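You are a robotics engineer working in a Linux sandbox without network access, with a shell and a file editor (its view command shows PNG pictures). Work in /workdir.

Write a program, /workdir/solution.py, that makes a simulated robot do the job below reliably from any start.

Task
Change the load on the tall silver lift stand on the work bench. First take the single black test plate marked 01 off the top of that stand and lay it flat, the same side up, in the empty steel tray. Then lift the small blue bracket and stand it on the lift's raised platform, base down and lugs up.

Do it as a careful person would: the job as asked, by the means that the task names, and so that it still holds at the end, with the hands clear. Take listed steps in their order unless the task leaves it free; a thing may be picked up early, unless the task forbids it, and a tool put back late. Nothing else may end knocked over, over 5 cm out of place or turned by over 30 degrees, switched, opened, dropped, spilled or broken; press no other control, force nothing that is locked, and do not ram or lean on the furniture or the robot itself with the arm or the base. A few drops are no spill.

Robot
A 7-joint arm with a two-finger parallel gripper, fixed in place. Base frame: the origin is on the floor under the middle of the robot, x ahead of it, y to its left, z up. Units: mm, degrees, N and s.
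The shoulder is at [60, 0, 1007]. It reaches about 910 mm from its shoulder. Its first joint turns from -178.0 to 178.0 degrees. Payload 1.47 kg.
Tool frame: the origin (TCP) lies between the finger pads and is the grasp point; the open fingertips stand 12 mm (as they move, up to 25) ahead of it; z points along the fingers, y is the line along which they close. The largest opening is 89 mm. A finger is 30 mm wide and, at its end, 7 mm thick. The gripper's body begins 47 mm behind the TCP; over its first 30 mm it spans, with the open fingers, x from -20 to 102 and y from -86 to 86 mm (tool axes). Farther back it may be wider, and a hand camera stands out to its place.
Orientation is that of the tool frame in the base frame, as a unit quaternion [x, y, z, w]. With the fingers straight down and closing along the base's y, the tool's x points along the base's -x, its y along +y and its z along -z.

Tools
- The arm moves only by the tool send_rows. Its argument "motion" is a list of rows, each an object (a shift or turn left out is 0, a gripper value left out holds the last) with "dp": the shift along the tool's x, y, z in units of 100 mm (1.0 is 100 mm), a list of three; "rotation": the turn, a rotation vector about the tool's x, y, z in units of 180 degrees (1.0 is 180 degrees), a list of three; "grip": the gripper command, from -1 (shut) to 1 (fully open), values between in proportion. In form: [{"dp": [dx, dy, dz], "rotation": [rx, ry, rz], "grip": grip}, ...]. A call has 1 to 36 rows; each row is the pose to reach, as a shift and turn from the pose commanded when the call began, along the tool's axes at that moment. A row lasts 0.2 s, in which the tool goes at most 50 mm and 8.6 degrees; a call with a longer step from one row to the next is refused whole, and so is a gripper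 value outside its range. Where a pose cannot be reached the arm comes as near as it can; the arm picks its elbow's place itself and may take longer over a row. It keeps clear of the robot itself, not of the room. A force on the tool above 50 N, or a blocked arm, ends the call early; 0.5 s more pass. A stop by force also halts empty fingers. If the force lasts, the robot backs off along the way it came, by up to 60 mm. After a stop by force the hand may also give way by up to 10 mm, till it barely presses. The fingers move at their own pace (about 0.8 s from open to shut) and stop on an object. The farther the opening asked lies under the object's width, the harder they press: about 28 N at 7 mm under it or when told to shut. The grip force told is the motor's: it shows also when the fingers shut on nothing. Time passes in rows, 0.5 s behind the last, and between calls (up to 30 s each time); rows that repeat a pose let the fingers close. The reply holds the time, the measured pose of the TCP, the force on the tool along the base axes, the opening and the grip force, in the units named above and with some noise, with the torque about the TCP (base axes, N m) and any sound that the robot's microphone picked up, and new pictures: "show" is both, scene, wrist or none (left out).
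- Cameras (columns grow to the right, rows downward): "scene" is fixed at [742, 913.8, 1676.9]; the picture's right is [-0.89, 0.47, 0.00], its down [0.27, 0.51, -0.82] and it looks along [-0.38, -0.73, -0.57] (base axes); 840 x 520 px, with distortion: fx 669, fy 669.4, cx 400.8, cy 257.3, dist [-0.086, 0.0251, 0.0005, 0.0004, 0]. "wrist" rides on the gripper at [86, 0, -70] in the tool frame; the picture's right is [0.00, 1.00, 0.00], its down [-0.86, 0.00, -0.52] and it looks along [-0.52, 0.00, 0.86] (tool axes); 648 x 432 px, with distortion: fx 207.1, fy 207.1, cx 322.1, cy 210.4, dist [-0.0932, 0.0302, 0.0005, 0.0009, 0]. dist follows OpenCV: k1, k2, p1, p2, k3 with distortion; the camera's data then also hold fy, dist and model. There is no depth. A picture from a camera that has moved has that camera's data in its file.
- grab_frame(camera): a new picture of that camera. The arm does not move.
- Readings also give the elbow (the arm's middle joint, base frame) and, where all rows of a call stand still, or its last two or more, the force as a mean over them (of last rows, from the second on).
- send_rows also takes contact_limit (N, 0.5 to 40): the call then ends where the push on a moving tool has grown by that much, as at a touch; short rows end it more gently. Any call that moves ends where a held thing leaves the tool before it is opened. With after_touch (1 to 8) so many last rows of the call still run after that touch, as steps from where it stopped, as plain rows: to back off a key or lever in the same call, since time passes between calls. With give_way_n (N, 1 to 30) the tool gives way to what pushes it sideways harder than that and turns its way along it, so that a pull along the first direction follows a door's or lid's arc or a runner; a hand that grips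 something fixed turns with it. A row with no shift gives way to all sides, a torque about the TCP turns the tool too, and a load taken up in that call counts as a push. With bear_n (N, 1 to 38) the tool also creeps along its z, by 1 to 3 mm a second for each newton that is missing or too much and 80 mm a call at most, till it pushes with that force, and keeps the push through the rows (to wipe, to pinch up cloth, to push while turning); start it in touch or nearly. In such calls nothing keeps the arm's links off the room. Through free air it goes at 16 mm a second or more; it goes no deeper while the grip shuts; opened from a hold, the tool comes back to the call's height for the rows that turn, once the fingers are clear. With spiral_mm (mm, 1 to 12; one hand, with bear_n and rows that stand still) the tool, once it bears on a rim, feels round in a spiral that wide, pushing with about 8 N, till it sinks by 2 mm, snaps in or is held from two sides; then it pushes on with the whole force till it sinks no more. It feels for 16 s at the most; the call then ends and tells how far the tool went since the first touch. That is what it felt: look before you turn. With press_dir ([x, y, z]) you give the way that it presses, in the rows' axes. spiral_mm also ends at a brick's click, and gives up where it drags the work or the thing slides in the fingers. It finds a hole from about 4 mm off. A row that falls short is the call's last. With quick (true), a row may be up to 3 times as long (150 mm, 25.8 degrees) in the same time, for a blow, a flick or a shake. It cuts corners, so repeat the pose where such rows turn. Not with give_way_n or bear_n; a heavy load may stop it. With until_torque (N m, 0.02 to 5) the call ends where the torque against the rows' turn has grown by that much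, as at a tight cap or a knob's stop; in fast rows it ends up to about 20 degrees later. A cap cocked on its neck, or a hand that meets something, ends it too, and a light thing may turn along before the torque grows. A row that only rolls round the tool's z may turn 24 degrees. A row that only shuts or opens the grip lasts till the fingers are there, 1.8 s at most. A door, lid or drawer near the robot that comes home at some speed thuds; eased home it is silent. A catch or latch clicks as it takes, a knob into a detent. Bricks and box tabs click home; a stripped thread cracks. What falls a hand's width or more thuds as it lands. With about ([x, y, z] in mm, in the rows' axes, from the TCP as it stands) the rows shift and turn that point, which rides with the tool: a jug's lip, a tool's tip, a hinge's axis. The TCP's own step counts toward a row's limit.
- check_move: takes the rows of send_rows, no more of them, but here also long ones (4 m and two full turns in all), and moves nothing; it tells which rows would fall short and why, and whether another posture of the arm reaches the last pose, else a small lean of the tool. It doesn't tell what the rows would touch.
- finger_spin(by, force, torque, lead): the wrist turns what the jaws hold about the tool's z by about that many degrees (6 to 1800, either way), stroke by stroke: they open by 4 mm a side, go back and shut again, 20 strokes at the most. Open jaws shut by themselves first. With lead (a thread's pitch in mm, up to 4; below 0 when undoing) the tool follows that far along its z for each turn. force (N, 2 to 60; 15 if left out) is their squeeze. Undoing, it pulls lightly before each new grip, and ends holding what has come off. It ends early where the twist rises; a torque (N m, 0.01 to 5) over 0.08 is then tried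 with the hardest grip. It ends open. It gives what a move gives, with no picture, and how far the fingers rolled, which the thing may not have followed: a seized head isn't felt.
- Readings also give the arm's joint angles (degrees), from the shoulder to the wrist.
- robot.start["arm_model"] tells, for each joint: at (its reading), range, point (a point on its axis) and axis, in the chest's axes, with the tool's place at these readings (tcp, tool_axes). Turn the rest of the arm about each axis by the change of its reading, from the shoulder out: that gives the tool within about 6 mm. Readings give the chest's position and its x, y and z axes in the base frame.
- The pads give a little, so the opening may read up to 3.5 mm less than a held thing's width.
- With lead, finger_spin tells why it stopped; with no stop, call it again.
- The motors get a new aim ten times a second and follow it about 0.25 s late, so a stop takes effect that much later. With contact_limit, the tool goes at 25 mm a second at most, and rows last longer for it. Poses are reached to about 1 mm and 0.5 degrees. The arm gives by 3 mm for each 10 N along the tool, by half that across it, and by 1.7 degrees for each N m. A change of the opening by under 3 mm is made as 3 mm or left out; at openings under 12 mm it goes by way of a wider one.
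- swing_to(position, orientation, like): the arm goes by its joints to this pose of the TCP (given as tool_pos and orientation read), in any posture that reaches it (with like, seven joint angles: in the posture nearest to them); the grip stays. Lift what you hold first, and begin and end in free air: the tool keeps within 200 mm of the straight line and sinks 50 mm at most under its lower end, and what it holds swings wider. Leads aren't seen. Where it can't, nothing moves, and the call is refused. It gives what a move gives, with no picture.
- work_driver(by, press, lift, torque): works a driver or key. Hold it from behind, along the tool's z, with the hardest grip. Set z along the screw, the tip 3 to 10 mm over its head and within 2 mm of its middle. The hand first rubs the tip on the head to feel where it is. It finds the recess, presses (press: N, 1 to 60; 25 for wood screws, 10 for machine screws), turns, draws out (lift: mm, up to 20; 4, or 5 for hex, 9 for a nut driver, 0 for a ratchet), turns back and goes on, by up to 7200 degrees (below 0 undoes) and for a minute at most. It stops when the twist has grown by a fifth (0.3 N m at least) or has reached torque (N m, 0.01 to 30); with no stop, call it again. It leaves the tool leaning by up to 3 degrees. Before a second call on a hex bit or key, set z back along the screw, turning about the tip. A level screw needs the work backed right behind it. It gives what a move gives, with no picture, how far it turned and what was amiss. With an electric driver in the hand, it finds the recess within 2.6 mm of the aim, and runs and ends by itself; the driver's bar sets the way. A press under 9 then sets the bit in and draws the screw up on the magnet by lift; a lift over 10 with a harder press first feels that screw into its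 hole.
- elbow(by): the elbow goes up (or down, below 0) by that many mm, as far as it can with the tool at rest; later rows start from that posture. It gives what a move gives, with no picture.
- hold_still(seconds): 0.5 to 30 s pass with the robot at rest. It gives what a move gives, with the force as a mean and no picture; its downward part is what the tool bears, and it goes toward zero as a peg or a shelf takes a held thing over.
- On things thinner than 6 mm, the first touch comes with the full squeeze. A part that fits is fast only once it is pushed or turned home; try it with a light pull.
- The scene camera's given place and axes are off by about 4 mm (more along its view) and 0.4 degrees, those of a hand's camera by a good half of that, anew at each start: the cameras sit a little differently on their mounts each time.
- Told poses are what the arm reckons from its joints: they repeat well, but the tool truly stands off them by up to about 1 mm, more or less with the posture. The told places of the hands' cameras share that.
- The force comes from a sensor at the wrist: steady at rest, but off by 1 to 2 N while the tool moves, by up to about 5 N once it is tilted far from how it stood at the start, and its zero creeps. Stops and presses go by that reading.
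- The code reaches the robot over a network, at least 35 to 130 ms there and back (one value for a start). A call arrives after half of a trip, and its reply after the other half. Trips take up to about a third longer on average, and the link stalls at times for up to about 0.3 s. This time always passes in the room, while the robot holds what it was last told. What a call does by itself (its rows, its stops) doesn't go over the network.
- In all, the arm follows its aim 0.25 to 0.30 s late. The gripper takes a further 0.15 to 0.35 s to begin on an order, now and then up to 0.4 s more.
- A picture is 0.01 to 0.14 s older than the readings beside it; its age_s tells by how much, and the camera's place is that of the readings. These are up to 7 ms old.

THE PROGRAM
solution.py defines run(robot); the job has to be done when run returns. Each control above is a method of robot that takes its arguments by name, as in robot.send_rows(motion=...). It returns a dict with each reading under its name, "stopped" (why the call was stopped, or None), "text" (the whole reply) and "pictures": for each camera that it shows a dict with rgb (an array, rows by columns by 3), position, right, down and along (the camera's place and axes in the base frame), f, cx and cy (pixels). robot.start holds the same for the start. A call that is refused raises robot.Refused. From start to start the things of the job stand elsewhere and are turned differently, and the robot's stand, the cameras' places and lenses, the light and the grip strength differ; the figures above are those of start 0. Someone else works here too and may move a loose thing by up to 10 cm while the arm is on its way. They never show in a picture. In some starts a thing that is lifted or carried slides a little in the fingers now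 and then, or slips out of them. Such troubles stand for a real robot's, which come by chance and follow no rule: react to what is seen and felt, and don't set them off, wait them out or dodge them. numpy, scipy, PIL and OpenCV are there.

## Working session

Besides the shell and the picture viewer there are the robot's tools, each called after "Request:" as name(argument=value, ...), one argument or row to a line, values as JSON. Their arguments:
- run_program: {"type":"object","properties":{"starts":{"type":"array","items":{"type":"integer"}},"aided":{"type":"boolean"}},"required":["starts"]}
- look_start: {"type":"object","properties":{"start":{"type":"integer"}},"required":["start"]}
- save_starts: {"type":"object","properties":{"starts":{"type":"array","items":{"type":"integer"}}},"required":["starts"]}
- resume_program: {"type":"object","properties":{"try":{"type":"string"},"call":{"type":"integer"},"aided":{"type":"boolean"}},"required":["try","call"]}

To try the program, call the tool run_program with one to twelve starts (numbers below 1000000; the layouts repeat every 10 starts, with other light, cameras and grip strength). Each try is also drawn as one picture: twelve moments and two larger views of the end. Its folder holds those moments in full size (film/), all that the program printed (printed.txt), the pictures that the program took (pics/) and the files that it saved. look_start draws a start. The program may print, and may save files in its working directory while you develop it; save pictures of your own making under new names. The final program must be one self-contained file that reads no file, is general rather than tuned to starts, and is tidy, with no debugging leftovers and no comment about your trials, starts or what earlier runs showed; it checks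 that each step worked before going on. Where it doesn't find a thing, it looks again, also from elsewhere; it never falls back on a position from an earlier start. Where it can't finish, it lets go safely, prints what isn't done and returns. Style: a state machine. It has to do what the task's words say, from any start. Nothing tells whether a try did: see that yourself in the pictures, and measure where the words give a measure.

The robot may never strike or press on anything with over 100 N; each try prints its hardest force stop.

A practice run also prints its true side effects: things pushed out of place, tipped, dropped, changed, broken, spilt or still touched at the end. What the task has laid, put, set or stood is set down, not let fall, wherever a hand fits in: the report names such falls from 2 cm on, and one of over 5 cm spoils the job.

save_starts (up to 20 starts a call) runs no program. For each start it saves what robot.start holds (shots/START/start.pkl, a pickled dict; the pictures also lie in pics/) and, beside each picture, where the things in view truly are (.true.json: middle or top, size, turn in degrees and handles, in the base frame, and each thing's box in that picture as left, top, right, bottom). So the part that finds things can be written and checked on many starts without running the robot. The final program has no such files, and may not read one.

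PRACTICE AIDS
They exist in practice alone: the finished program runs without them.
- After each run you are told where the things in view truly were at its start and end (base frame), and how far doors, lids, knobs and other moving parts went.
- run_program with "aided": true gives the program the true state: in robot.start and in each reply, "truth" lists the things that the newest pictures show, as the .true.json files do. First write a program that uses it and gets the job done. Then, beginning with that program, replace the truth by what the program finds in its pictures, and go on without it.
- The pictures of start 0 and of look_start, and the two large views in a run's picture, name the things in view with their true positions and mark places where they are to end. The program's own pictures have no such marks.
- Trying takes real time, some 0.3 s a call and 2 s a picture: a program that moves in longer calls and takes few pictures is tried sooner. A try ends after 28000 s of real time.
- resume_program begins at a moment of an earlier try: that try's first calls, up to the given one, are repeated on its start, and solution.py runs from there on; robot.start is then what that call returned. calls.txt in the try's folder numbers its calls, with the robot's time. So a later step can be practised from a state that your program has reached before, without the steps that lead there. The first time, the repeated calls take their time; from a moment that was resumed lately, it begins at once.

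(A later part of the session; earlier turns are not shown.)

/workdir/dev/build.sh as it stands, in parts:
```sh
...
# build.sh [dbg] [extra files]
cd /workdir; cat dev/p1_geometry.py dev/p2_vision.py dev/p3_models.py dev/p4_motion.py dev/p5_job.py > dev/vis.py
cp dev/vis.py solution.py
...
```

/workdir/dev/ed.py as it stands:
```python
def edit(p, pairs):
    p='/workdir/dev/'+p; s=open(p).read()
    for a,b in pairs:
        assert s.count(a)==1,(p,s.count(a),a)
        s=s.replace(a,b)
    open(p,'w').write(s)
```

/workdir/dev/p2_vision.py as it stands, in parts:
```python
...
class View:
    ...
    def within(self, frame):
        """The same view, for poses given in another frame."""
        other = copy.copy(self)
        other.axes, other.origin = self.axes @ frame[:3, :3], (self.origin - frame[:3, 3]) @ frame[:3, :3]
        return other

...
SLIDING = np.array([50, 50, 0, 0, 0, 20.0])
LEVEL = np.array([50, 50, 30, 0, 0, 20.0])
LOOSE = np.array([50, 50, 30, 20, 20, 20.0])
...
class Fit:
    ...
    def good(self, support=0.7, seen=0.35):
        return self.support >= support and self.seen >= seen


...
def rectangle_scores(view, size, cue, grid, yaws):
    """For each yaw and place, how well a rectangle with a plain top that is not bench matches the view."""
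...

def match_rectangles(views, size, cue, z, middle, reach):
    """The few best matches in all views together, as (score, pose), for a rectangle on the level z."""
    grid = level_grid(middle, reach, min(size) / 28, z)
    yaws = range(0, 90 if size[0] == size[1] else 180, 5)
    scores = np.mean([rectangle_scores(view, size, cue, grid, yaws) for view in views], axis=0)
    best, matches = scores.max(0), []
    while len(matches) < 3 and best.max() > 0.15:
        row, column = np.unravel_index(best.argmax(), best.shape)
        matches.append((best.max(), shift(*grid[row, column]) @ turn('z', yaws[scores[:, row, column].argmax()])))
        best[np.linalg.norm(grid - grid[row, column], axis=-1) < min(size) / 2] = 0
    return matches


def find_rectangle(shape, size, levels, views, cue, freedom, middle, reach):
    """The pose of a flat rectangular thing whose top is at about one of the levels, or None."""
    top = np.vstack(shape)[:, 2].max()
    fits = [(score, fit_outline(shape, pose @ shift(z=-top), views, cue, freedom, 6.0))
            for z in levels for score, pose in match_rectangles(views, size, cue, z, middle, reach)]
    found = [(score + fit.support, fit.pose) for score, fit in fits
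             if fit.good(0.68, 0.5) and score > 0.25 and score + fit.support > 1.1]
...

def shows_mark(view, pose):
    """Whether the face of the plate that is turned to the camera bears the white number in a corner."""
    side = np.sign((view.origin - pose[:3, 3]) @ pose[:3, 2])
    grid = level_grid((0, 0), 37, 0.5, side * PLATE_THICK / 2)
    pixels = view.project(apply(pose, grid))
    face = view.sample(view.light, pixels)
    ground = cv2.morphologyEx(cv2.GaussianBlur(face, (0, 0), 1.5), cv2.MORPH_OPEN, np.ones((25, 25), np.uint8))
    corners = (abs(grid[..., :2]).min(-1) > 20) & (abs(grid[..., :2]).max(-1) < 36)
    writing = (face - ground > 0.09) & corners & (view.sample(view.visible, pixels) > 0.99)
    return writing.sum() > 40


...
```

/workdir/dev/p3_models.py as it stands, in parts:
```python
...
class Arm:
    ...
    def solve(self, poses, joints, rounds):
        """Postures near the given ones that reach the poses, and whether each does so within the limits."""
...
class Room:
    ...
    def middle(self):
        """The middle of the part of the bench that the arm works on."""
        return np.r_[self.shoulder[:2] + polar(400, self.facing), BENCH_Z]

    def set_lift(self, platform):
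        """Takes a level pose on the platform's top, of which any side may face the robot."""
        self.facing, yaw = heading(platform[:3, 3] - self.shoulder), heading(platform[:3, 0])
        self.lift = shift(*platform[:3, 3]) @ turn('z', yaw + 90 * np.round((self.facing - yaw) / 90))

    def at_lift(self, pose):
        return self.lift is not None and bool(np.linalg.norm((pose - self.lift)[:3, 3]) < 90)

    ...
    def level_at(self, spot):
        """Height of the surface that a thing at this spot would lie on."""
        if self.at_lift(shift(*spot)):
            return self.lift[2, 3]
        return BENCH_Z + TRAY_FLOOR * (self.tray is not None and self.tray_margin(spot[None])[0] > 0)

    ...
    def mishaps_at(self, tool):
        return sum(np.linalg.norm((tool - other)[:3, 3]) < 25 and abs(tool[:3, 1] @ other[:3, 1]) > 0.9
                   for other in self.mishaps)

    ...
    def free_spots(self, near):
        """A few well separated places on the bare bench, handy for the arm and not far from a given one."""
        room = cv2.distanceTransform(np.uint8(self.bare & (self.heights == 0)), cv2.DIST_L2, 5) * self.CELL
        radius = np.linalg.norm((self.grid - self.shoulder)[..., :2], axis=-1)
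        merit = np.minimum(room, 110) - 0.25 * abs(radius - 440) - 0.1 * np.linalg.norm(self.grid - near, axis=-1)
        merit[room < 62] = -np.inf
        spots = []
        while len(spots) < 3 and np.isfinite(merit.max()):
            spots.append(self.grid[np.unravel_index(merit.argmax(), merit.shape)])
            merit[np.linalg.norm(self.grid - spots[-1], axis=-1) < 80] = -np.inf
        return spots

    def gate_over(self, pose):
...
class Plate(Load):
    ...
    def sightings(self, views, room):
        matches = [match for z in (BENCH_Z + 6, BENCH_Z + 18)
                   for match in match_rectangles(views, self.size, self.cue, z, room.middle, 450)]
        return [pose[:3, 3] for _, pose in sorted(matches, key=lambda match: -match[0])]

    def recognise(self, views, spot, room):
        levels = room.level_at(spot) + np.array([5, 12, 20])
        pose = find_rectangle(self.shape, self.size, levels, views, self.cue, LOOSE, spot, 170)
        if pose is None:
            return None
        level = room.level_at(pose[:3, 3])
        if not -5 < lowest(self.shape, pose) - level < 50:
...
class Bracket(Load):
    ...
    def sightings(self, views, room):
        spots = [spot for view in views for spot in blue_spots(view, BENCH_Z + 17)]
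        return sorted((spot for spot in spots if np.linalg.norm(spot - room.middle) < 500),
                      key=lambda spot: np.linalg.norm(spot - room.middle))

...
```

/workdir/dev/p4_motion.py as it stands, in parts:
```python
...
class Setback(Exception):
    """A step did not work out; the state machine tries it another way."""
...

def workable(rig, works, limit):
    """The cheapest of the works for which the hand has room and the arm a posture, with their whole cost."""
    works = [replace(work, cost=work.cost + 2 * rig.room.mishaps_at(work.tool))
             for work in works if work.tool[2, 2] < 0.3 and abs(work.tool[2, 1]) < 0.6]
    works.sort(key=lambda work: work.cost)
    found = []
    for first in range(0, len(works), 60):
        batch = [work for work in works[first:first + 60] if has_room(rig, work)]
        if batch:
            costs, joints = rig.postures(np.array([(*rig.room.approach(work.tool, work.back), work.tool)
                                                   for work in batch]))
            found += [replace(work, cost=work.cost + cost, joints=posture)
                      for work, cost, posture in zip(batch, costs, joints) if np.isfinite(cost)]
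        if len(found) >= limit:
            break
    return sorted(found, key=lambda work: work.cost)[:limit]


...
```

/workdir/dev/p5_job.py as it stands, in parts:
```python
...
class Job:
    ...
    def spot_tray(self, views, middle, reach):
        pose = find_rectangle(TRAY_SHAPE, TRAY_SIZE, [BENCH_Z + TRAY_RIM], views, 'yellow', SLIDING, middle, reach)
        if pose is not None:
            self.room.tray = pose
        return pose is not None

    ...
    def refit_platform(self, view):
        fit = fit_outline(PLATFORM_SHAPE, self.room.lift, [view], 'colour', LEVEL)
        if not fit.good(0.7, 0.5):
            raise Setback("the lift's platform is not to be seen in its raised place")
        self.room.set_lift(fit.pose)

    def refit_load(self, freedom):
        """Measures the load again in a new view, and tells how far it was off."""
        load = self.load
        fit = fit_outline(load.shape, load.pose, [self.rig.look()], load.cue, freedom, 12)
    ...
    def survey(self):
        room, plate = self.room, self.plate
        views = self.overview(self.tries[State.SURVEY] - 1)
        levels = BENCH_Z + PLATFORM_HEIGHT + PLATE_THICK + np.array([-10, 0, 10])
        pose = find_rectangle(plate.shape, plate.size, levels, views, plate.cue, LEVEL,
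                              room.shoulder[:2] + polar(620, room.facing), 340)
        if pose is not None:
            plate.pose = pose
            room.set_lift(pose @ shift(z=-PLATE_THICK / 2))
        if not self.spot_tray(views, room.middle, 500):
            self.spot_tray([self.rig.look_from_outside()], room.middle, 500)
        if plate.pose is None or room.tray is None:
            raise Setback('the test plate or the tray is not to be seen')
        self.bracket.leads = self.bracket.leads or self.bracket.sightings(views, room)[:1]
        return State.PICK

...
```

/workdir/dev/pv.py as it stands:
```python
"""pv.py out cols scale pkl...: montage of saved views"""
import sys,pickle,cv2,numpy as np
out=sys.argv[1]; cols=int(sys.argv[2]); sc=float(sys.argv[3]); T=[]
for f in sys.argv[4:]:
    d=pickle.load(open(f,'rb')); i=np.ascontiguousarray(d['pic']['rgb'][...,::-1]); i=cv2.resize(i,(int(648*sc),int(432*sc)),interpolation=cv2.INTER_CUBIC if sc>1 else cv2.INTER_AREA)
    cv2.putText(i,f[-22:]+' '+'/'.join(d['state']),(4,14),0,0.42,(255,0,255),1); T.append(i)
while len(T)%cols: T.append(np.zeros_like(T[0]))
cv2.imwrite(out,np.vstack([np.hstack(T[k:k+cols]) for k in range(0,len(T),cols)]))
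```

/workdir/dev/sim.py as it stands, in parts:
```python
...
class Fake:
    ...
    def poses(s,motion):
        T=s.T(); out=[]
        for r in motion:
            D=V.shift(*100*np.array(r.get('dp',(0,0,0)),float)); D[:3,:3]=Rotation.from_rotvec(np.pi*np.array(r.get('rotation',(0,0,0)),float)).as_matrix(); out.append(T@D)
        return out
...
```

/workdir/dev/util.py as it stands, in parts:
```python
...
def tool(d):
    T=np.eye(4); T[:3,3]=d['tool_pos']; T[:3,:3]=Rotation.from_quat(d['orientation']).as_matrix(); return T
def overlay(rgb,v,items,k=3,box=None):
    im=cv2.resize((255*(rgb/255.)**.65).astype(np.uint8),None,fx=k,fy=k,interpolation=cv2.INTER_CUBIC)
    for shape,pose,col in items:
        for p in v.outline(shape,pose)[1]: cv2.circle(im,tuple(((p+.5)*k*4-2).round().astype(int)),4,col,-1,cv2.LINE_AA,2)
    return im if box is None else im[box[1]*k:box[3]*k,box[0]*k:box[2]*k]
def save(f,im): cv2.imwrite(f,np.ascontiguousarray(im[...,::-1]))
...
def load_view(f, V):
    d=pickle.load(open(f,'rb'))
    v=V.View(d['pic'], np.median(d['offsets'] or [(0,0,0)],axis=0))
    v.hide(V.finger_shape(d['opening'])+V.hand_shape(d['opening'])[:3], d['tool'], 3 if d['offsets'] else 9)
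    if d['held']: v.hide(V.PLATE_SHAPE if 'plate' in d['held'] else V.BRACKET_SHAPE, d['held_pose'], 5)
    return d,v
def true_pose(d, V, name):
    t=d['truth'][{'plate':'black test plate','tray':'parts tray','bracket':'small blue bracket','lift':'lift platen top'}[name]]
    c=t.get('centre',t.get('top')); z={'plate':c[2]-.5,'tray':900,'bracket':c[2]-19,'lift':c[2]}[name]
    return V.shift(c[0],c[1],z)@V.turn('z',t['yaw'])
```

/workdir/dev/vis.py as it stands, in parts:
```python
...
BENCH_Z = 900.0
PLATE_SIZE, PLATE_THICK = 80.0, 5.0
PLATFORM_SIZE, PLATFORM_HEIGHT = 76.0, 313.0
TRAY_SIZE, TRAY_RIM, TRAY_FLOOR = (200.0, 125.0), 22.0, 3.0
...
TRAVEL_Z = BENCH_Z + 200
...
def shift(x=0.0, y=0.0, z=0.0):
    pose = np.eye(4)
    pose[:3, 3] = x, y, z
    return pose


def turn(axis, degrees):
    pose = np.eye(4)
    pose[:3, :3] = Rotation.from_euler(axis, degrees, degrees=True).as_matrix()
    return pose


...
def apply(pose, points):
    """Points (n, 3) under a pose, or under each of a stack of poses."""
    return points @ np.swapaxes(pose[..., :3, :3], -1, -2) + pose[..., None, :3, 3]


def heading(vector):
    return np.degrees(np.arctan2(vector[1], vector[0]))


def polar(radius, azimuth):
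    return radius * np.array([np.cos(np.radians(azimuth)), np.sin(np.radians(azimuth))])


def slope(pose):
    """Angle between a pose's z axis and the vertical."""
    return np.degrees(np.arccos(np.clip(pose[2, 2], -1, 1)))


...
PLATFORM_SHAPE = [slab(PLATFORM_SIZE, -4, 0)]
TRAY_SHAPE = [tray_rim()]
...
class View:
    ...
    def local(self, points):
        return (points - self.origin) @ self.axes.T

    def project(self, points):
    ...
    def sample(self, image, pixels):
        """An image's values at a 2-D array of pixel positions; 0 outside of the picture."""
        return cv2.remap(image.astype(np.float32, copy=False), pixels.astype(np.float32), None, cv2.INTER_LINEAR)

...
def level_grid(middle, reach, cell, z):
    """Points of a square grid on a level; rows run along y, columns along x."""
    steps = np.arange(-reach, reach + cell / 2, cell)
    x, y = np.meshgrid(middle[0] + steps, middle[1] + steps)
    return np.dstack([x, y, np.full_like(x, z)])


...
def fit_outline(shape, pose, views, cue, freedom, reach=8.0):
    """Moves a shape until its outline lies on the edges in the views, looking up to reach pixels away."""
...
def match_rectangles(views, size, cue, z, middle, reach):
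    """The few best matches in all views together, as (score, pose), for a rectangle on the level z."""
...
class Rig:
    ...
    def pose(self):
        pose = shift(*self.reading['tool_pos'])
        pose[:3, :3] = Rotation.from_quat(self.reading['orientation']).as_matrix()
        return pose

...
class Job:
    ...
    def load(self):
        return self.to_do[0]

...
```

```bash
cd /workdir && sed -n 172,215p runs/020_start54/printed.txt | cut -c1-200; cd dev; python3 - <<'E'
import sys; sys.path.insert(0,'/workdir/dev')
from util import *; import vis as V
T=[]
for n in (13,22,23,42):
    d,v=load_view(f'/workdir/runs/020_start54/v_{n:03d}.pkl',V)
    f=V.fit_outline(V.PLATFORM_SHAPE,d['lift'],[v],'colour',V.LEVEL)
    print(n,d['lift'][:3,3],V.heading(d['lift'][:3,0]),f.pose[:3,3],V.heading(f.pose[:3,0]),d['offsets'])
    a=overlay(d['pic']['rgb'],v,[(V.PLATFORM_SHAPE,d['lift'],(255,0,255)),(V.PLATFORM_SHAPE,f.pose,(0,255,255))],2,(170,0,480,260))
    T.append(a)
save('/tmp/a.png',np.vstack([np.hstack(T[:2]),np.hstack(T[2:])]))
E
```

```text
   PLAN place final True [ 551.1  469.5 1240.7] az 45 tilt -83 cost 1.19 J [ 30. -17.  20. 112. 118.  -3.  68.]
    send_ n=5 t=195.8 p=[383.7, 366.2, 1100.6] F=[0.0, 0.0, -0.2] w=32.8 J=[50, -1, -2, 97, 1, 80, 113] L=99.5 
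    swing n=0 t=197.6 p=[360.6, 489.9, 1211.0] F=[0.0, 1.5, 0.4] w=30.8 J=[42, -6, 7, 102, 40, 53, 98] L=99.5 
    swing n=0 t=199.1 p=[416.5, 479.2, 1314.8] F=[0.3, 1.6, 0.2] w=30.8 J=[36, -12, 13, 107, 79, 25, 83] L=99.5 
    swing n=0 t=201.0 p=[462.0, 381.2, 1282.5] F=[0.2, 1.6, -0.1] w=30.4 J=[29, -18, 20, 113, 115, -3, 72] L=99.5 
      fit measure_hold warmth support 0.99 seen 0.72 moved [4.6 4.7]
      fit measure_hold warmth support 0.75 seen 0.74 moved [ 4.6 14.1]
      fit measure_hold warmth support 0.30 seen 0.86 moved [1.9 2.3]
    view 022 held [ 472.6  391.2 1249.4] yaw 135.1 slope 4.9 change [[-2.8, 0.0, -3.3], [0.0, -4.7, -0.0]] TRUE [473.0, 392.0, 1268.0] -45.0 tilt 3 [1248.0, 1287.0]
      fit refit_platform colour support 0.95 seen 1.00 moved [28.  21.5]
   tray [405.  448.2 900. ] yaw 122.5 slope 0.0  TRUE [405.0, 449.0, 903.0] 122.0 tilt None None lift [ 587.1  490.7 1212.3] yaw 23.5 slope 0.0
<< carry cpu 0.9 the blue bracket [429.8 365.8 915.6] yaw -154.9 slope 78.1 TRUE [473.0, 392.0, 1268.0] -45.0 tilt 3 [1248.0, 1287.0]
>> carry
   PLAN place final True [ 571.1  484.2 1244.5] az 23 tilt -87 cost 0.39 J [ 66.   4.   5. 102.  78. -49. 110.]
    send_ n=5 t=203.4 p=[456.7, 434.9, 1286.7] F=[0.5, 1.3, 0.1] w=30.4 J=[-43, -38, 80, 92, 154, -16, 64] L=99.5 
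      fit measure_hold warmth support 0.83 seen 0.73 moved [0.7 0.1]
      fit measure_hold warmth support 0.38 seen 0.84 moved [ 0.7 13.8]
      fit measure_hold warmth support 0.18 seen 0.86 moved [4.7 6.1]
    view 023 held [ 473.4  441.6 1255.1] yaw 113.2 slope 0.1 change [[0.2, 0.0, -0.7], [-0.0, -0.1, -0.0]] TRUE [472.0, 441.0, 1273.0] -67.0 tilt 2 [1253.0, 1292.0]
      fit refit_platform colour support 0.96 seen 1.00 moved [18.4 11.3]
   tray [405.  448.2 900. ] yaw 122.5 slope 0.0  TRUE [405.0, 449.0, 903.0] 122.0 tilt None None lift [ 568.8  489.8 1213. ] yaw 34.8 slope 0.0
<< carry cpu 0.4 the blue bracket [429.8 365.8 915.6] yaw -154.9 slope 78.1 TRUE [472.0, 441.0, 1273.0] -67.0 tilt 2 [1253.0, 1292.0]
>> carry
   PLAN place final True [ 553.8  479.8 1245.1] az 35 tilt -87 cost 0.60 J [ 46. -10.  16. 121.  60. -32. 129.]
    send_ n=3 t=205.2 p=[451.6, 407.6, 1286.6] F=[0.1, 1.2, 0.0] w=30.4 J=[-20, -30, 62, 106, 148, -2, 58] L=99.5 
      fit measure_hold warmth support 0.95 seen 0.72 moved [0.3 0. ]
      fit measure_hold warmth support 0.38 seen 0.85 moved [ 7.9 10.1]
      fit measure_hold warmth support 0.23 seen 0.87 moved [8.4 1.1]
    view 024 held [ 466.4  417.4 1255.1] yaw 124.9 slope 0.1 change [[-0.0, -0.0, 0.3], [0.0, 0.0, -0.0]] TRUE [465.0, 417.0, 1273.0] -55.0 tilt 2 [1253.0, 1292.0]
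      fit refit_platform colour support 0.85 seen 1.00 moved [16.9  9.5]
   tray [405.  448.2 900. ] yaw 122.5 slope 0.0  TRUE [405.0, 449.0, 903.0] 122.0 tilt None None lift [ 571.6  506.4 1213.3] yaw 44.3 slope 0.0
<< carry cpu 0.4 the blue bracket [429.8 365.8 915.6] yaw -154.9 slope 78.1 TRUE [465.0, 417.0, 1273.0] -55.0 tilt 2 [1253.0, 1292.0]
>> carry
   PLAN place final False [417.9 222.3 939.9] az -30 tilt -9 cost 2.00 J [ 23. -10.   3. 106.  10.  86.  59.]
    send_ n=25 t=211.5 p=[415.7, 220.8, 1005.2] F=[0.0, 0.1, -0.5] w=28.4 J=[17, -10, 9, 121, 12, 71, 56] L=99.5 
    send_ n=8 t=213.8 p=[417.8, 222.2, 969.7] F=[-0.4, 0.0, -0.5] w=28.4 J=[18, -8, 9, 125, 12, 65, 56] L=99.5 
      fit measure_hold warmth support 0.96 seen 0.73 moved [5.3 2.1]
      fit measure_hold warmth support 0.95 seen 0.73 moved [9.6 2.1]
      fit measure_hold warmth support 0.08 seen 0.88 moved [2.8 9. ]
    view 025 held [445.  205.5 943.4] yaw -124.9 slope 75.9 change [[-5.7, 0.0, -0.3], [0.0, 2.1, 0.0]] TRUE [431.0, 215.0, 949.0] 55.0 tilt 73 [928.0, 970.0]
    send_ n=1 t=214.8 p=[413.6, 225.3, 970.9] F=[-0.1, 0.0, -0.3] w=28.4 J=[18, -10, 10, 127, 11, 63, 58] L=99.5 
<< carry cpu 0.5 the blue bracket [429.8 365.8 915.6] yaw -154.9 slope 78.1 TRUE [427.0, 218.0, 951.0] 55.0 tilt 76 [931.0, 971.0]
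>> lower
    send_ n=7 t=216.8 p=[413.5, 225.6, 950.6] F=[-0.1, 0.1, -0.6] w=28.4 J=[18, -8, 10, 129, 11, 60, 58] L=99.5 
13 [ 560.9   477.54 1212.62] 47.15387602428028 [ 561.58  479.32 1211.79] 44.95762042732026 [array([-1.52,  0.43,  1.05]), array([-1.51, -0.4 ,  1.22]), array([-1.92,  0.2 ,  0.52]), array([-1.7 ,  0.24,  0.6 ]), array([-1.41,  0.5 ,  0.97])]
22 [ 561.58  479.32 1211.79] 44.95762042732026 [ 587.15  490.73 1212.35] 23.498375599042188 [array([-1.52,  0.43,  1.05]), array([-1.51, -0.4 ,  1.22]), array([-1.92,  0.2 ,  0.52]), array([-1.7 ,  0.24,  0.6 ]), array([-1.41,  0.5 ,  0.97])]
23 [ 587.15  490.73 1212.35] 23.498375599042188 [ 568.82  489.76 1213.03] 34.79743446051004 [array([-1.52,  0.43,  1.05]), array([-1.51, -0.4 ,  1.22]), array([-1.92,  0.2 ,  0.52]), array([-1.7 ,  0.24,  0.6 ]), array([-1.41,  0.5 ,  0.97])]
42 [ 571.62  506.38 1213.33] 44.304645215915244 [ 574.58  510.16 1199.58] 44.731568952796295 [array([-1.52,  0.43,  1.05]), array([-1.51, -0.4 ,  1.22]), array([-1.92,  0.2 ,  0.52]), array([-1.7 ,  0.24,  0.6 ]), array([-1.41,  0.5 ,  0.97])]
```

View /tmp/a.png

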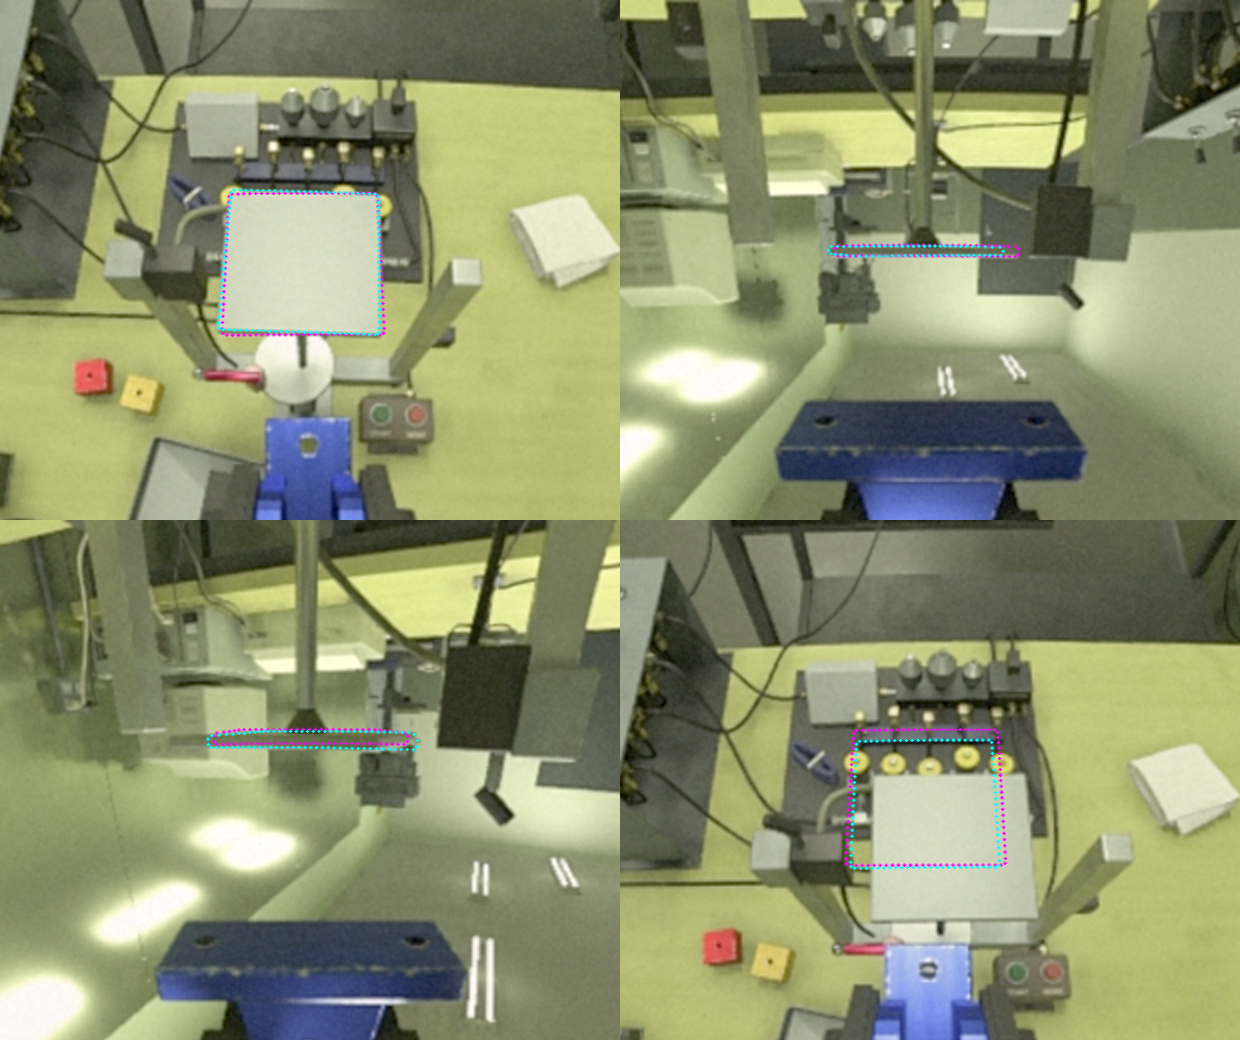

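```bash
cd /workdir && grep -nE "view|^>> (search|inspect)" runs/020_start44/printed.txt | head -30 | tr '\n' ' '; python3 dev/pv.py /tmp/a.png 3 0.75 runs/020_start44/v_0{05,06,07,08,09,10,41,42,44}.pkl
```

```text
3:    view 001  5:    view 002  12:    view 003  16:    view 004  30:>> inspect 33:    view 005  35:    view 006  40:>> inspect 42:>> search 44:    view 007  46:    view 008  50:>> inspect 52:    view 009  54:    view 010  59:>> inspect 62:    view 011  65:    view 012  68:>> inspect 70:    view 013  76:    view 014  81:>> inspect 87:    view 015  89:    view 016  92:>> inspect 94:>> search 96:    view 017  98:    view 018  102:>> inspect 104:    view 019  106:    view 020  
```

View /tmp/a.png

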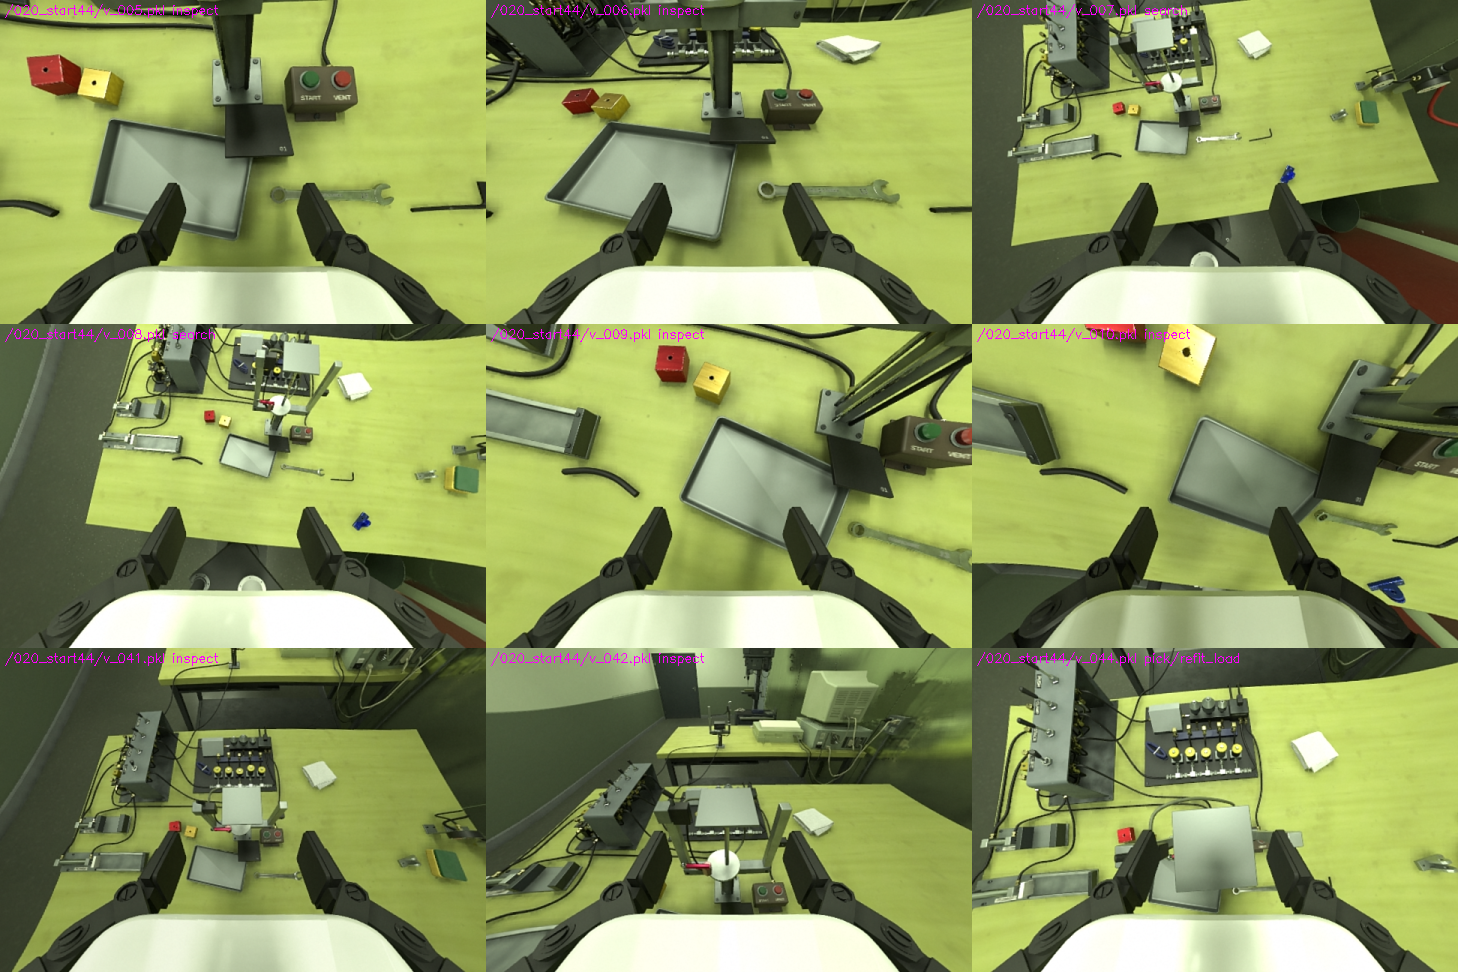

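```bash
cd /workdir/dev && python3 - <<'E'
import sys; sys.path.insert(0,'/workdir/dev')
from util import *; import vis as V, os
def face(v,pose,z):
    px=v.project(V.apply(pose,V.level_grid((0,0),30,3,z))); ok=v.sample(v.visible,px)>.99
    return np.median(v.sample(v.light,px)[ok]) if ok.mean()>.4 else None
P=[];L=[]
for f in sorted(glob.glob('/workdir/runs/0[12][0346789]_*/v_*.pkl')):
    d=pickle.load(open(f,'rb'))
    if d['held'] or d['state'][0] not in('survey','inspect','search','pick','review'): continue
    t=d['truth'].get('black test plate')
    if not t or (d['state'][0]=='pick' and np.linalg.norm(d['tool'][:3,3]-t['centre'])>200): continue
    d,v=load_view(f,V); c=np.array(t['centre'])
    el=lambda c: np.degrees(np.arcsin((v.origin-c)[2]/np.linalg.norm(v.origin-c)))
    if t['tilt'] in (0,180) and v.local(c[None])[0,2]>50:
        x=face(v,true_pose(d,V,'plate'),2.5)
        if x is not None: P.append((round(float(x),2),round(el(c)),int(c[2]),f[14:],d['state'][0]))
    if c[2]<1000 and d['lift'] is not None and 'start54' not in f and v.local(d['lift'][None,:3,3])[0,2]>50 and el(d['lift'][:3,3])>5:
        x=face(v,d['lift'],0)
        if x is not None: L.append((round(float(x),2),round(el(d['lift'][:3,3])),f[14:],d['state'][0]))
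P.sort();L.sort()
print(len(P),np.percentile([p[0] for p in P],[0,10,50,90,99])); print(*P[-12:],sep='\n'); print('on lift',*[p for p in P if p[2]>1000][-6:],sep='\n')
print(len(L),np.percentile([p[0] for p in L],[0,1,10,50,90])); print(*L[:10],sep='\n')
vs=[load_view(f'/workdir/runs/020_start44/v_{n:03d}.pkl',V)[1] for n in (5,6)]
for pair in ((5,6),(9,10),(7,8)):
  vs=[load_view(f'/workdir/runs/020_start44/v_{n:03d}.pkl',V)[1] for n in pair]
  for z in (905,912,920):
    print(pair,z,[(round(s,2),p[:2,3].round().tolist()) for s,p in V.match_rectangles(vs,(80,80),'colour',z,(490,400),170)])
E
```

```text
665 [0.16 0.27 0.41 0.65 0.69]
(0.69, 58, 1216, '013_start13/v_007.pkl', 'pick')
(0.69, 58, 1216, '020_start56/v_007.pkl', 'pick')
(0.69, 59, 1216, '020_start56/v_003.pkl', 'pick')
(0.69, 60, 1216, '013_start13/v_003.pkl', 'pick')
(0.69, 61, 1216, '014_start23/v_003.pkl', 'pick')
(0.69, 61, 1216, '017_start32/v_003.pkl', 'pick')
(0.69, 69, 1216, '020_start55/v_005.pkl', 'inspect')
(0.69, 70, 1216, '017_start30/v_005.pkl', 'inspect')
(0.7, 57, 1216, '014_start24/v_003.pkl', 'pick')
(0.7, 59, 1216, '020_start51/v_003.pkl', 'pick')
(0.7, 61, 1216, '020_start43/v_003.pkl', 'pick')
(0.71, 59, 1216, '020_start51/v_007.pkl', 'pick')
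on lift
(0.69, 69, 1216, '020_start55/v_005.pkl', 'inspect')
(0.69, 70, 1216, '017_start30/v_005.pkl', 'inspect')
(0.7, 57, 1216, '014_start24/v_003.pkl', 'pick')
(0.7, 59, 1216, '020_start51/v_003.pkl', 'pick')
(0.7, 61, 1216, '020_start43/v_003.pkl', 'pick')
(0.71, 59, 1216, '020_start51/v_007.pkl', 'pick')
207 [0.36 0.36 0.44 0.97 1.25]
(0.36, 42, '018_start46/v_016.pkl', 'review')
(0.36, 42, '020_start51/v_034.pkl', 'review')
(0.36, 43, '014_start21/v_018.pkl', 'review')
(0.37, 42, '020_start52/v_036.pkl', 'review')
(0.37, 44, '019_start39/v_045.pkl', 'review')
(0.38, 42, '017_start31/v_032.pkl', 'review')
(0.39, 43, '013_start1/v_022.pkl', 'review')
(0.4, 42, '018_start49/v_019.pkl', 'review')
(0.4, 42, '019_start41/v_023.pkl', 'review')
(0.4, 43, '020_start37/v_036.pkl', 'review')
(5, 6) 905 [(np.float64(0.21), [371.0, 473.0]), (np.float64(0.2), [420.0, 396.0])]
(5, 6) 912 [(np.float64(0.23), [374.0, 467.0]), (np.float64(0.18), [423.0, 396.0])]
(5, 6) 920 [(np.float64(0.18), [380.0, 461.0])]
(9, 10) 905 [(np.float64(0.2), [534.0, 396.0])]
(9, 10) 912 [(np.float64(0.22), [529.0, 401.0])]
(9, 10) 920 [(np.float64(0.19), [526.0, 410.0])]
(7, 8) 905 [(np.float64(0.32), [369.0, 487.0]), (np.float64(0.24), [420.0, 399.0])]
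(7, 8) 912 [(np.float64(0.31), [369.0, 484.0]), (np.float64(0.23), [420.0, 399.0])]
(7, 8) 920 [(np.float64(0.29), [369.0, 481.0]), (np.float64(0.21), [420.0, 396.0])]
```

```bash
cd /workdir/dev && python3 - <<'E'
from ed import edit
edit('p2_vision.py',[
('''def match_rectangles(views, size, cue, z, middle, reach):
    """The few best matches in all views together, as (score, pose), for a rectangle on the level z."""
    grid = level_grid(middle, reach, min(size) / 28, z)
    yaws = range(0, 90 if size[0] == size[1] else 180, 5)
    scores = np.mean([rectangle_scores(view, size, cue, grid, yaws) for view in views], axis=0)
    best, matches = scores.max(0), []
    while len(matches) < 3 and best.max() > 0.15:
        row, column = np.unravel_index(best.argmax(), best.shape)
        matches.append((best.max(), shift(*grid[row, column]) @ turn('z', yaws[scores[:, row, column].argmax()])))
        best[np.linalg.norm(grid - grid[row, column], axis=-1) < min(size) / 2] = 0
    return matches


def find_rectangle(shape, size, levels, views, cue, freedom, middle, reach):
    """The pose of a flat rectangular thing whose top is at about one of the levels, or None."""
    top = np.vstack(shape)[:, 2].max()
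    fits = [(score, fit_outline(shape, pose @ shift(z=-top), views, cue, freedom, 6.0))
            for z in levels for score, pose in match_rectangles(views, size, cue, z, middle, reach)]
''','''def peaks(values, grid, least, spacing):
    """The cells of the few highest values over a grid that are above least and spacing apart."""
    values, cells = values.copy(), []
    while len(cells) < 3 and values.max() > least:
        cells.append(np.unravel_index(values.argmax(), values.shape))
        values[np.linalg.norm(grid - grid[cells[-1]], axis=-1) < spacing] = -np.inf
    return cells


def match_rectangles(views, size, cue, planes, reach):
    """The best matches in all views together, as (score, pose), for a rectangle in the x-y plane of some poses."""
    grid = level_grid((0, 0), reach, min(size) / 28, 0)
    yaws = range(0, 90 if size[0] == size[1] else 180, 5)
    matches = []
    for plane in planes:
        scores = np.mean([rectangle_scores(view.within(plane), size, cue, grid, yaws) for view in views], axis=0)
        best, turned = scores.max(0), scores.argmax(0)
        matches += [(best[cell], plane @ shift(*grid[cell]) @ turn('z', yaws[turned[cell]]))
                    for cell in peaks(best, grid, 0.15, min(size) / 2)]
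    return sorted(matches, key=lambda match: -match[0])[:9]


def find_rectangle(shape, size, views, cue, freedom, planes, reach):
    """The pose of a flat rectangular thing whose top lies about in one of the planes, or None."""
    top = np.vstack(shape)[:, 2].max()
    fits = [(score, fit_outline(shape, pose @ shift(z=-top), views, cue, freedom, 6.0))
            for score, pose in match_rectangles(views, size, cue, planes, reach)]
'''),
('''def shows_mark(view, pose):''','''def dark_spots(views, middle, reach):
    """Places on the level of middle where a dark patch, about as large as the plate, lies among lighter things."""
    grid = level_grid(middle, reach, 5.0, middle[2])
    dark, seen = np.sum([[view.sample(image, view.project(grid))
                          for image in ((view.light < 0.5) & ~view.blue & view.visible, view.visible)]
                         for view in views], axis=0)
    inner, outer = (cv2.blur(dark, (size, size)) / np.maximum(cv2.blur(seen, (size, size)), 0.5) for size in (11, 31))
    return [grid[cell] for cell in peaks(inner - outer, grid, 0.35, PLATE_SIZE)]


def shows_mark(view, pose):'''),
])
edit('p3_models.py',[
('''        merit[room < 62] = -np.inf
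        spots = []
        while len(spots) < 3 and np.isfinite(merit.max()):
            spots.append(self.grid[np.unravel_index(merit.argmax(), merit.shape)])
            merit[np.linalg.norm(self.grid - spots[-1], axis=-1) < 80] = -np.inf
        return spots
''','''        return [self.grid[cell] for cell in peaks(np.where(room < 62, -np.inf, merit), self.grid, -np.inf, 80)]
'''),
('''        matches = [match for z in (BENCH_Z + 6, BENCH_Z + 18)
                   for match in match_rectangles(views, self.size, self.cue, z, room.middle, 450)]
        return [pose[:3, 3] for _, pose in sorted(matches, key=lambda match: -match[0])]

    def recognise(self, views, spot, room):
        levels = room.level_at(spot) + np.array([5, 12, 20])
        pose = find_rectangle(self.shape, self.size, levels, views, self.cue, LOOSE, spot, 170)
        if pose is None:
            return None
''','''        planes = [shift(*room.middle + (0, 0, height)) for height in (6, 18)]
        flat = [pose[:3, 3] for score, pose in match_rectangles(views, self.size, self.cue, planes, 450) if score > 0.4]
        return flat + dark_spots(views, room.middle + (0, 0, 15), 450)

    def locate(self, views, middle):
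        """Looks for the plate near a place on a surface, first lying there and then leaning on something."""
        lying = [shift(*middle + (0, 0, height)) for height in (5, 12, 20)]
        pose = find_rectangle(self.shape, self.size, views, self.cue, LOOSE, lying, 170)
        if pose is not None or middle[2] > TRAVEL_Z:
            return pose
        leaning_planes = [shift(*spot[:2], middle[2] + 5 + polar(40, tilt)[1]) @ turn('z', azimuth) @ turn('y', tilt)
                          for spot in dark_spots(views, middle + (0, 0, 20), 170)
                          for tilt in (22, 45) for azimuth in range(0, 360, 45)]
        return find_rectangle(self.shape, self.size, views, self.cue, LOOSE, leaning_planes, 90)

    def recognise(self, views, spot, room):
        pose = self.locate(views, np.r_[spot[:2], room.level_at(spot)])
        if pose is None:
            return None
'''),
])
edit('p5_job.py',[
("""        pose = find_rectangle(TRAY_SHAPE, TRAY_SIZE, [BENCH_Z + TRAY_RIM], views, 'yellow', SLIDING, middle, reach)
""","""        rim = shift(*middle[:2], BENCH_Z + TRAY_RIM)
        pose = find_rectangle(TRAY_SHAPE, TRAY_SIZE, views, 'yellow', SLIDING, [rim], reach)
"""),
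("""        levels = BENCH_Z + PLATFORM_HEIGHT + PLATE_THICK + np.array([-10, 0, 10])
        pose = find_rectangle(plate.shape, plate.size, levels, views, plate.cue, LEVEL,
                              room.shoulder[:2] + polar(620, room.facing), 340)
""","""        top = shift(*room.shoulder[:2] + polar(620, room.facing), BENCH_Z + PLATFORM_HEIGHT + PLATE_THICK)
        planes = [shift(z=offset) @ top for offset in (-10, 0, 10)]
        pose = find_rectangle(plate.shape, plate.size, views, plate.cue, LEVEL, planes, 340)
"""),
("""        fit = fit_outline(PLATFORM_SHAPE, self.room.lift, [view], 'colour', LEVEL)
        if not fit.good(0.7, 0.5):
            raise Setback("the lift's platform is not to be seen in its raised place")
        self.room.set_lift(fit.pose)
""","""        fit = fit_outline(PLATFORM_SHAPE, self.room.lift, [view], 'colour', LEVEL)
        pose = fit.pose
        if not fit.good(0.7, 0.5):
            pose = find_rectangle(PLATFORM_SHAPE, (PLATFORM_SIZE,) * 2, [view], 'colour', LEVEL, [self.room.lift], 130)
        if pose is None:
            raise Setback("the lift's platform is not to be seen in its raised place")
        self.room.set_lift(pose)
"""),
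])
edit('p4_motion.py',[
('''def workable(rig, works, limit):
    """The cheapest of the works for which the hand has room and the arm a posture, with their whole cost."""
    works = [replace(work, cost=work.cost + 2 * rig.room.mishaps_at(work.tool))
             for work in works if work.tool[2, 2] < 0.3 and abs(work.tool[2, 1]) < 0.6]
''','''def is_handy(room, tool):
    """Whether the hand is fairly upright, and at the lift has its camera high enough to look down on it."""
    return tool[2, 2] < 0.3 and abs(tool[2, 1]) < 0.6 and (tool[2, 0] > -0.25 or not room.at_lift(tool))


def workable(rig, works, limit):
    """The cheapest of the works for which the hand has room and the arm a posture, with their whole cost."""
    works = [replace(work, cost=work.cost + 2 * rig.room.mishaps_at(work.tool))
             for work in works if is_handy(rig.room, work.tool)]
''')])
E
./build.sh && cat > t_plate.py <<'E'
import sys; sys.path.insert(0,'/workdir/dev')
from util import *; import vis as V, re, os
st = pickle.load(open('/workdir/shots/0/start.pkl','rb'))
class R: start = st
job = V.Job(R); room = job.room
mode=sys.argv[1]
for run in sorted(glob.glob('/workdir/runs/0[12][034789]_*')):
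    if run[14:17]<'013': continue
    fs=sorted(glob.glob(run+'/v_*.pkl')); k=0; done=set()
    while k<len(fs)-1:
        d=pickle.load(open(fs[k],'rb'))
        if d['state']!=[mode.split('-')[0]]: k+=1; continue
        (d1,v1),(d2,v2)=load_view(fs[k],V),load_view(fs[k+1],V); k+=2
        if d2['state']!=d['state']: k-=1; continue
        vs=[v1,v2]; t=d2['truth']['black test plate']; c=np.array(t['centre']); name=f'{run[14:]} {k-1}'
        if d2['lift'] is None or d2['tray'] is None: continue
        room.set_lift(d2['lift']); room.tray=d2['tray']
        if mode=='search':
            if c[2]>1000: continue
            S=job.plate.sightings(vs,room); D=V.dark_spots(vs,room.middle+(0,0,15),450)
            print(name,'tilt',t['tilt'],c,'all',[round(np.linalg.norm(s-c)) for s in S],'dark',[round(np.linalg.norm(s-c)) for s in D]); continue
        A=sum(np.eye(3)-np.outer(v.axes[2],v.axes[2]) for v in vs); b=sum((np.eye(3)-np.outer(v.axes[2],v.axes[2]))@v.origin for v in vs); spot=np.linalg.solve(A,b)
        key=(tuple(np.round(spot/25)),tuple(c))
        if spot[2]>1100:
            if 'lift' not in mode or 'start54' in run: continue
            p=job.plate.locate(vs,np.r_[spot[:2],room.level_at(spot)])
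            s1=None if p is None else V.fit_outline(V.PLATE_SHAPE,V.shift(*p[:2,3],room.lift[2,3]+2.5)@V.turn('z',V.heading(p[:3,0])),vs,'colour',V.SLIDING,3).support
            print(name,'ON' if c[2]>1100 else 'bare','plate',s1,'platform %.2f'%V.fit_outline(V.PLATFORM_SHAPE,room.lift,vs,'colour',V.SLIDING,3).support); continue
        if key in done or 'lift' in mode: continue
        done.add(key); t0=time.time(); p=job.plate.recognise(vs,spot,room)
        off=np.linalg.norm(spot-c)
        if p is None and off>200: continue
        print(name,'off %.0f tilt %d'%(off,t['tilt']),'NONE' if p is None else 'err %.1f slope %.1f'%(np.linalg.norm(p[:3,3]-c),V.slope(p)),'%.1fs'%(time.time()-t0))
E
(timeout 500 python3 t_plate.py search > /tmp/r0.txt 2>&1; timeout 200 python3 t_plate.py inspect-lift > /tmp/r2.txt 2>&1) & timeout 560 python3 t_plate.py inspect > /tmp/r1.txt 2>&1; wait; cat /tmp/r0.txt /tmp/r2.txt /tmp/r1.txt
```

```text
1594 solution.py
017_start30 11 tilt 0 [537. 457. 902.] all [14, 121, 641] dark [14, 121, 641]
017_start32 7 tilt 6 [476. 404. 907.] all [2, 11, 11, 300, 116] dark [11, 300, 116]
017_start33 25 tilt 0 [253. 459. 906.] all [3, 12, 15, 374, 294] dark [15, 374, 294]
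017_start34 7 tilt 0 [448. 228. 902.] all [6, 17, 409, 593, 16] dark [409, 593, 16]
018_start47 8 tilt 0 [289. 265. 906.] all [2, 12, 9, 525, 266] dark [9, 525, 266]
019_start30 7 tilt 0 [705. 227. 902.] all [4, 18, 14, 192, 857] dark [14, 192, 857]
019_start37 19 tilt 0 [289. 267. 906.] all [4, 13, 9, 519, 263] dark [9, 519, 263]
019_start37 25 tilt 0 [289. 267. 906.] all [4, 12, 435, 9, 264] dark [435, 9, 264]
019_start37 31 tilt 0 [289. 267. 906.] all [4, 13, 11, 265, 292] dark [11, 265, 292]
019_start37 37 tilt 0 [289. 267. 906.] all [4, 12, 10, 444, 264] dark [10, 444, 264]
019_start37 43 tilt 0 [289. 267. 906.] all [4, 13, 9, 263, 517] dark [9, 263, 517]
019_start37 49 tilt 0 [289. 267. 906.] all [4, 12, 433, 9, 264] dark [433, 9, 264]
019_start37 55 tilt 0 [289. 267. 906.] all [4, 13, 11, 265, 298] dark [11, 265, 298]
019_start37 61 tilt 0 [289. 267. 906.] all [3, 12, 10, 442, 264] dark [10, 442, 264]
019_start37 67 tilt 0 [289. 267. 906.] all [3, 12, 9, 265, 519] dark [9, 265, 519]
019_start37 73 tilt 0 [289. 267. 906.] all [3, 12, 435, 9, 264] dark [435, 9, 264]
019_start38 7 tilt 176 [430. 339. 906.] all [1, 12, 9, 223, 562] dark [9, 223, 562]
019_start39 7 tilt 180 [400.  73. 902.] all [262, 282, 14, 309] dark [282, 14, 309]
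020_start43 7 tilt 0 [352. 419. 902.] all [6, 16, 359, 188, 16] dark [359, 188, 16]
020_start44 7 tilt 23 [526. 410. 919.] all [584, 629, 12] dark [584, 629, 12]
020_start44 17 tilt 23 [526. 410. 919.] all [628, 16, 584] dark [628, 16, 584]
020_start44 27 tilt 23 [526. 410. 919.] all [12, 584, 501] dark [12, 584, 501]
020_start44 37 tilt 23 [526. 410. 919.] all [628, 16, 584] dark [628, 16, 584]
020_start44 48 tilt 23 [526. 410. 919.] all [584, 628, 12] dark [584, 628, 12]
020_start44 58 tilt 23 [526. 410. 919.] all [628, 16, 584] dark [628, 16, 584]
020_start44 68 tilt 23 [526. 410. 919.] all [12, 584, 509] dark [12, 584, 509]
020_start44 78 tilt 23 [526. 410. 919.] all [623, 16, 584] dark [623, 16, 584]
020_start44 87 tilt 23 [526. 410. 919.] all [584, 629, 16] dark [584, 629, 16]
020_start44 97 tilt 23 [526. 410. 919.] all [628, 16, 584] dark [628, 16, 584]
013_start12 5 ON plate 0.9607843137254902 platform 0.51
013_start12 9 ON plate 0.9704433497536946 platform 0.53
013_start13 5 ON plate 0.97 platform 0.52
017_start30 5 ON plate 0.8888888888888888 platform 0.41
017_start30 42 bare plate 0.7014925373134329 platform 0.96
017_start31 5 ON plate 0.9660194174757282 platform 0.52
017_start34 20 bare plate None platform 0.95
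017_start35 5 ON plate 0.9807692307692307 platform 0.49
017_start35 16 bare plate None platform 0.92
018_start49 5 ON plate 0.9425837320574163 platform 0.49
019_start37 5 ON plate 0.9754901960784313 platform 0.63
019_start37 23 bare plate None platform 1.00
019_start37 29 bare plate None platform 0.99
019_start37 35 bare plate None platform 1.00
019_start37 41 bare plate None platform 0.99
019_start37 47 bare plate None platform 0.99
019_start37 53 bare plate None platform 1.00
019_start37 59 bare plate None platform 0.99
019_start37 65 bare plate None platform 0.99
019_start37 71 bare plate None platform 1.00
019_start37 77 bare plate None platform 1.00
019_start38 32 bare plate None platform 0.98
019_start39 11 bare plate None platform 0.99
020_start37 33 bare plate None platform 0.98
020_start43 22 bare plate None platform 1.00
020_start44 11 bare plate 0.7979274611398963 platform 0.99
020_start44 21 bare plate None platform 0.98
020_start44 31 bare plate 0.5360824742268041 platform 0.99
020_start44 41 bare plate 0.845679012345679 platform 0.96
020_start44 46 bare plate 0.6515151515151515 platform 0.98
020_start44 52 bare plate None platform 0.99
020_start44 62 bare plate 0.5538461538461539 platform 0.99
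020_start44 72 bare plate None platform 0.97
020_start44 82 bare plate 0.8121212121212121 platform 0.99
020_start44 85 bare plate 0.7409326424870466 platform 0.99
020_start44 91 bare plate None platform 0.98
020_start44 101 bare plate 0.5459183673469388 platform 1.00
020_start51 5 ON plate 0.9952830188679245 platform 0.55
020_start52 34 bare plate None platform 0.72
020_start55 5 ON plate 0.8195876288659794 platform 0.40
020_start55 9 ON plate 0.8711340206185567 platform 0.48
020_start56 5 ON plate 0.9138755980861244 platform 0.49
020_start57 16 bare plate None platform 0.93
```

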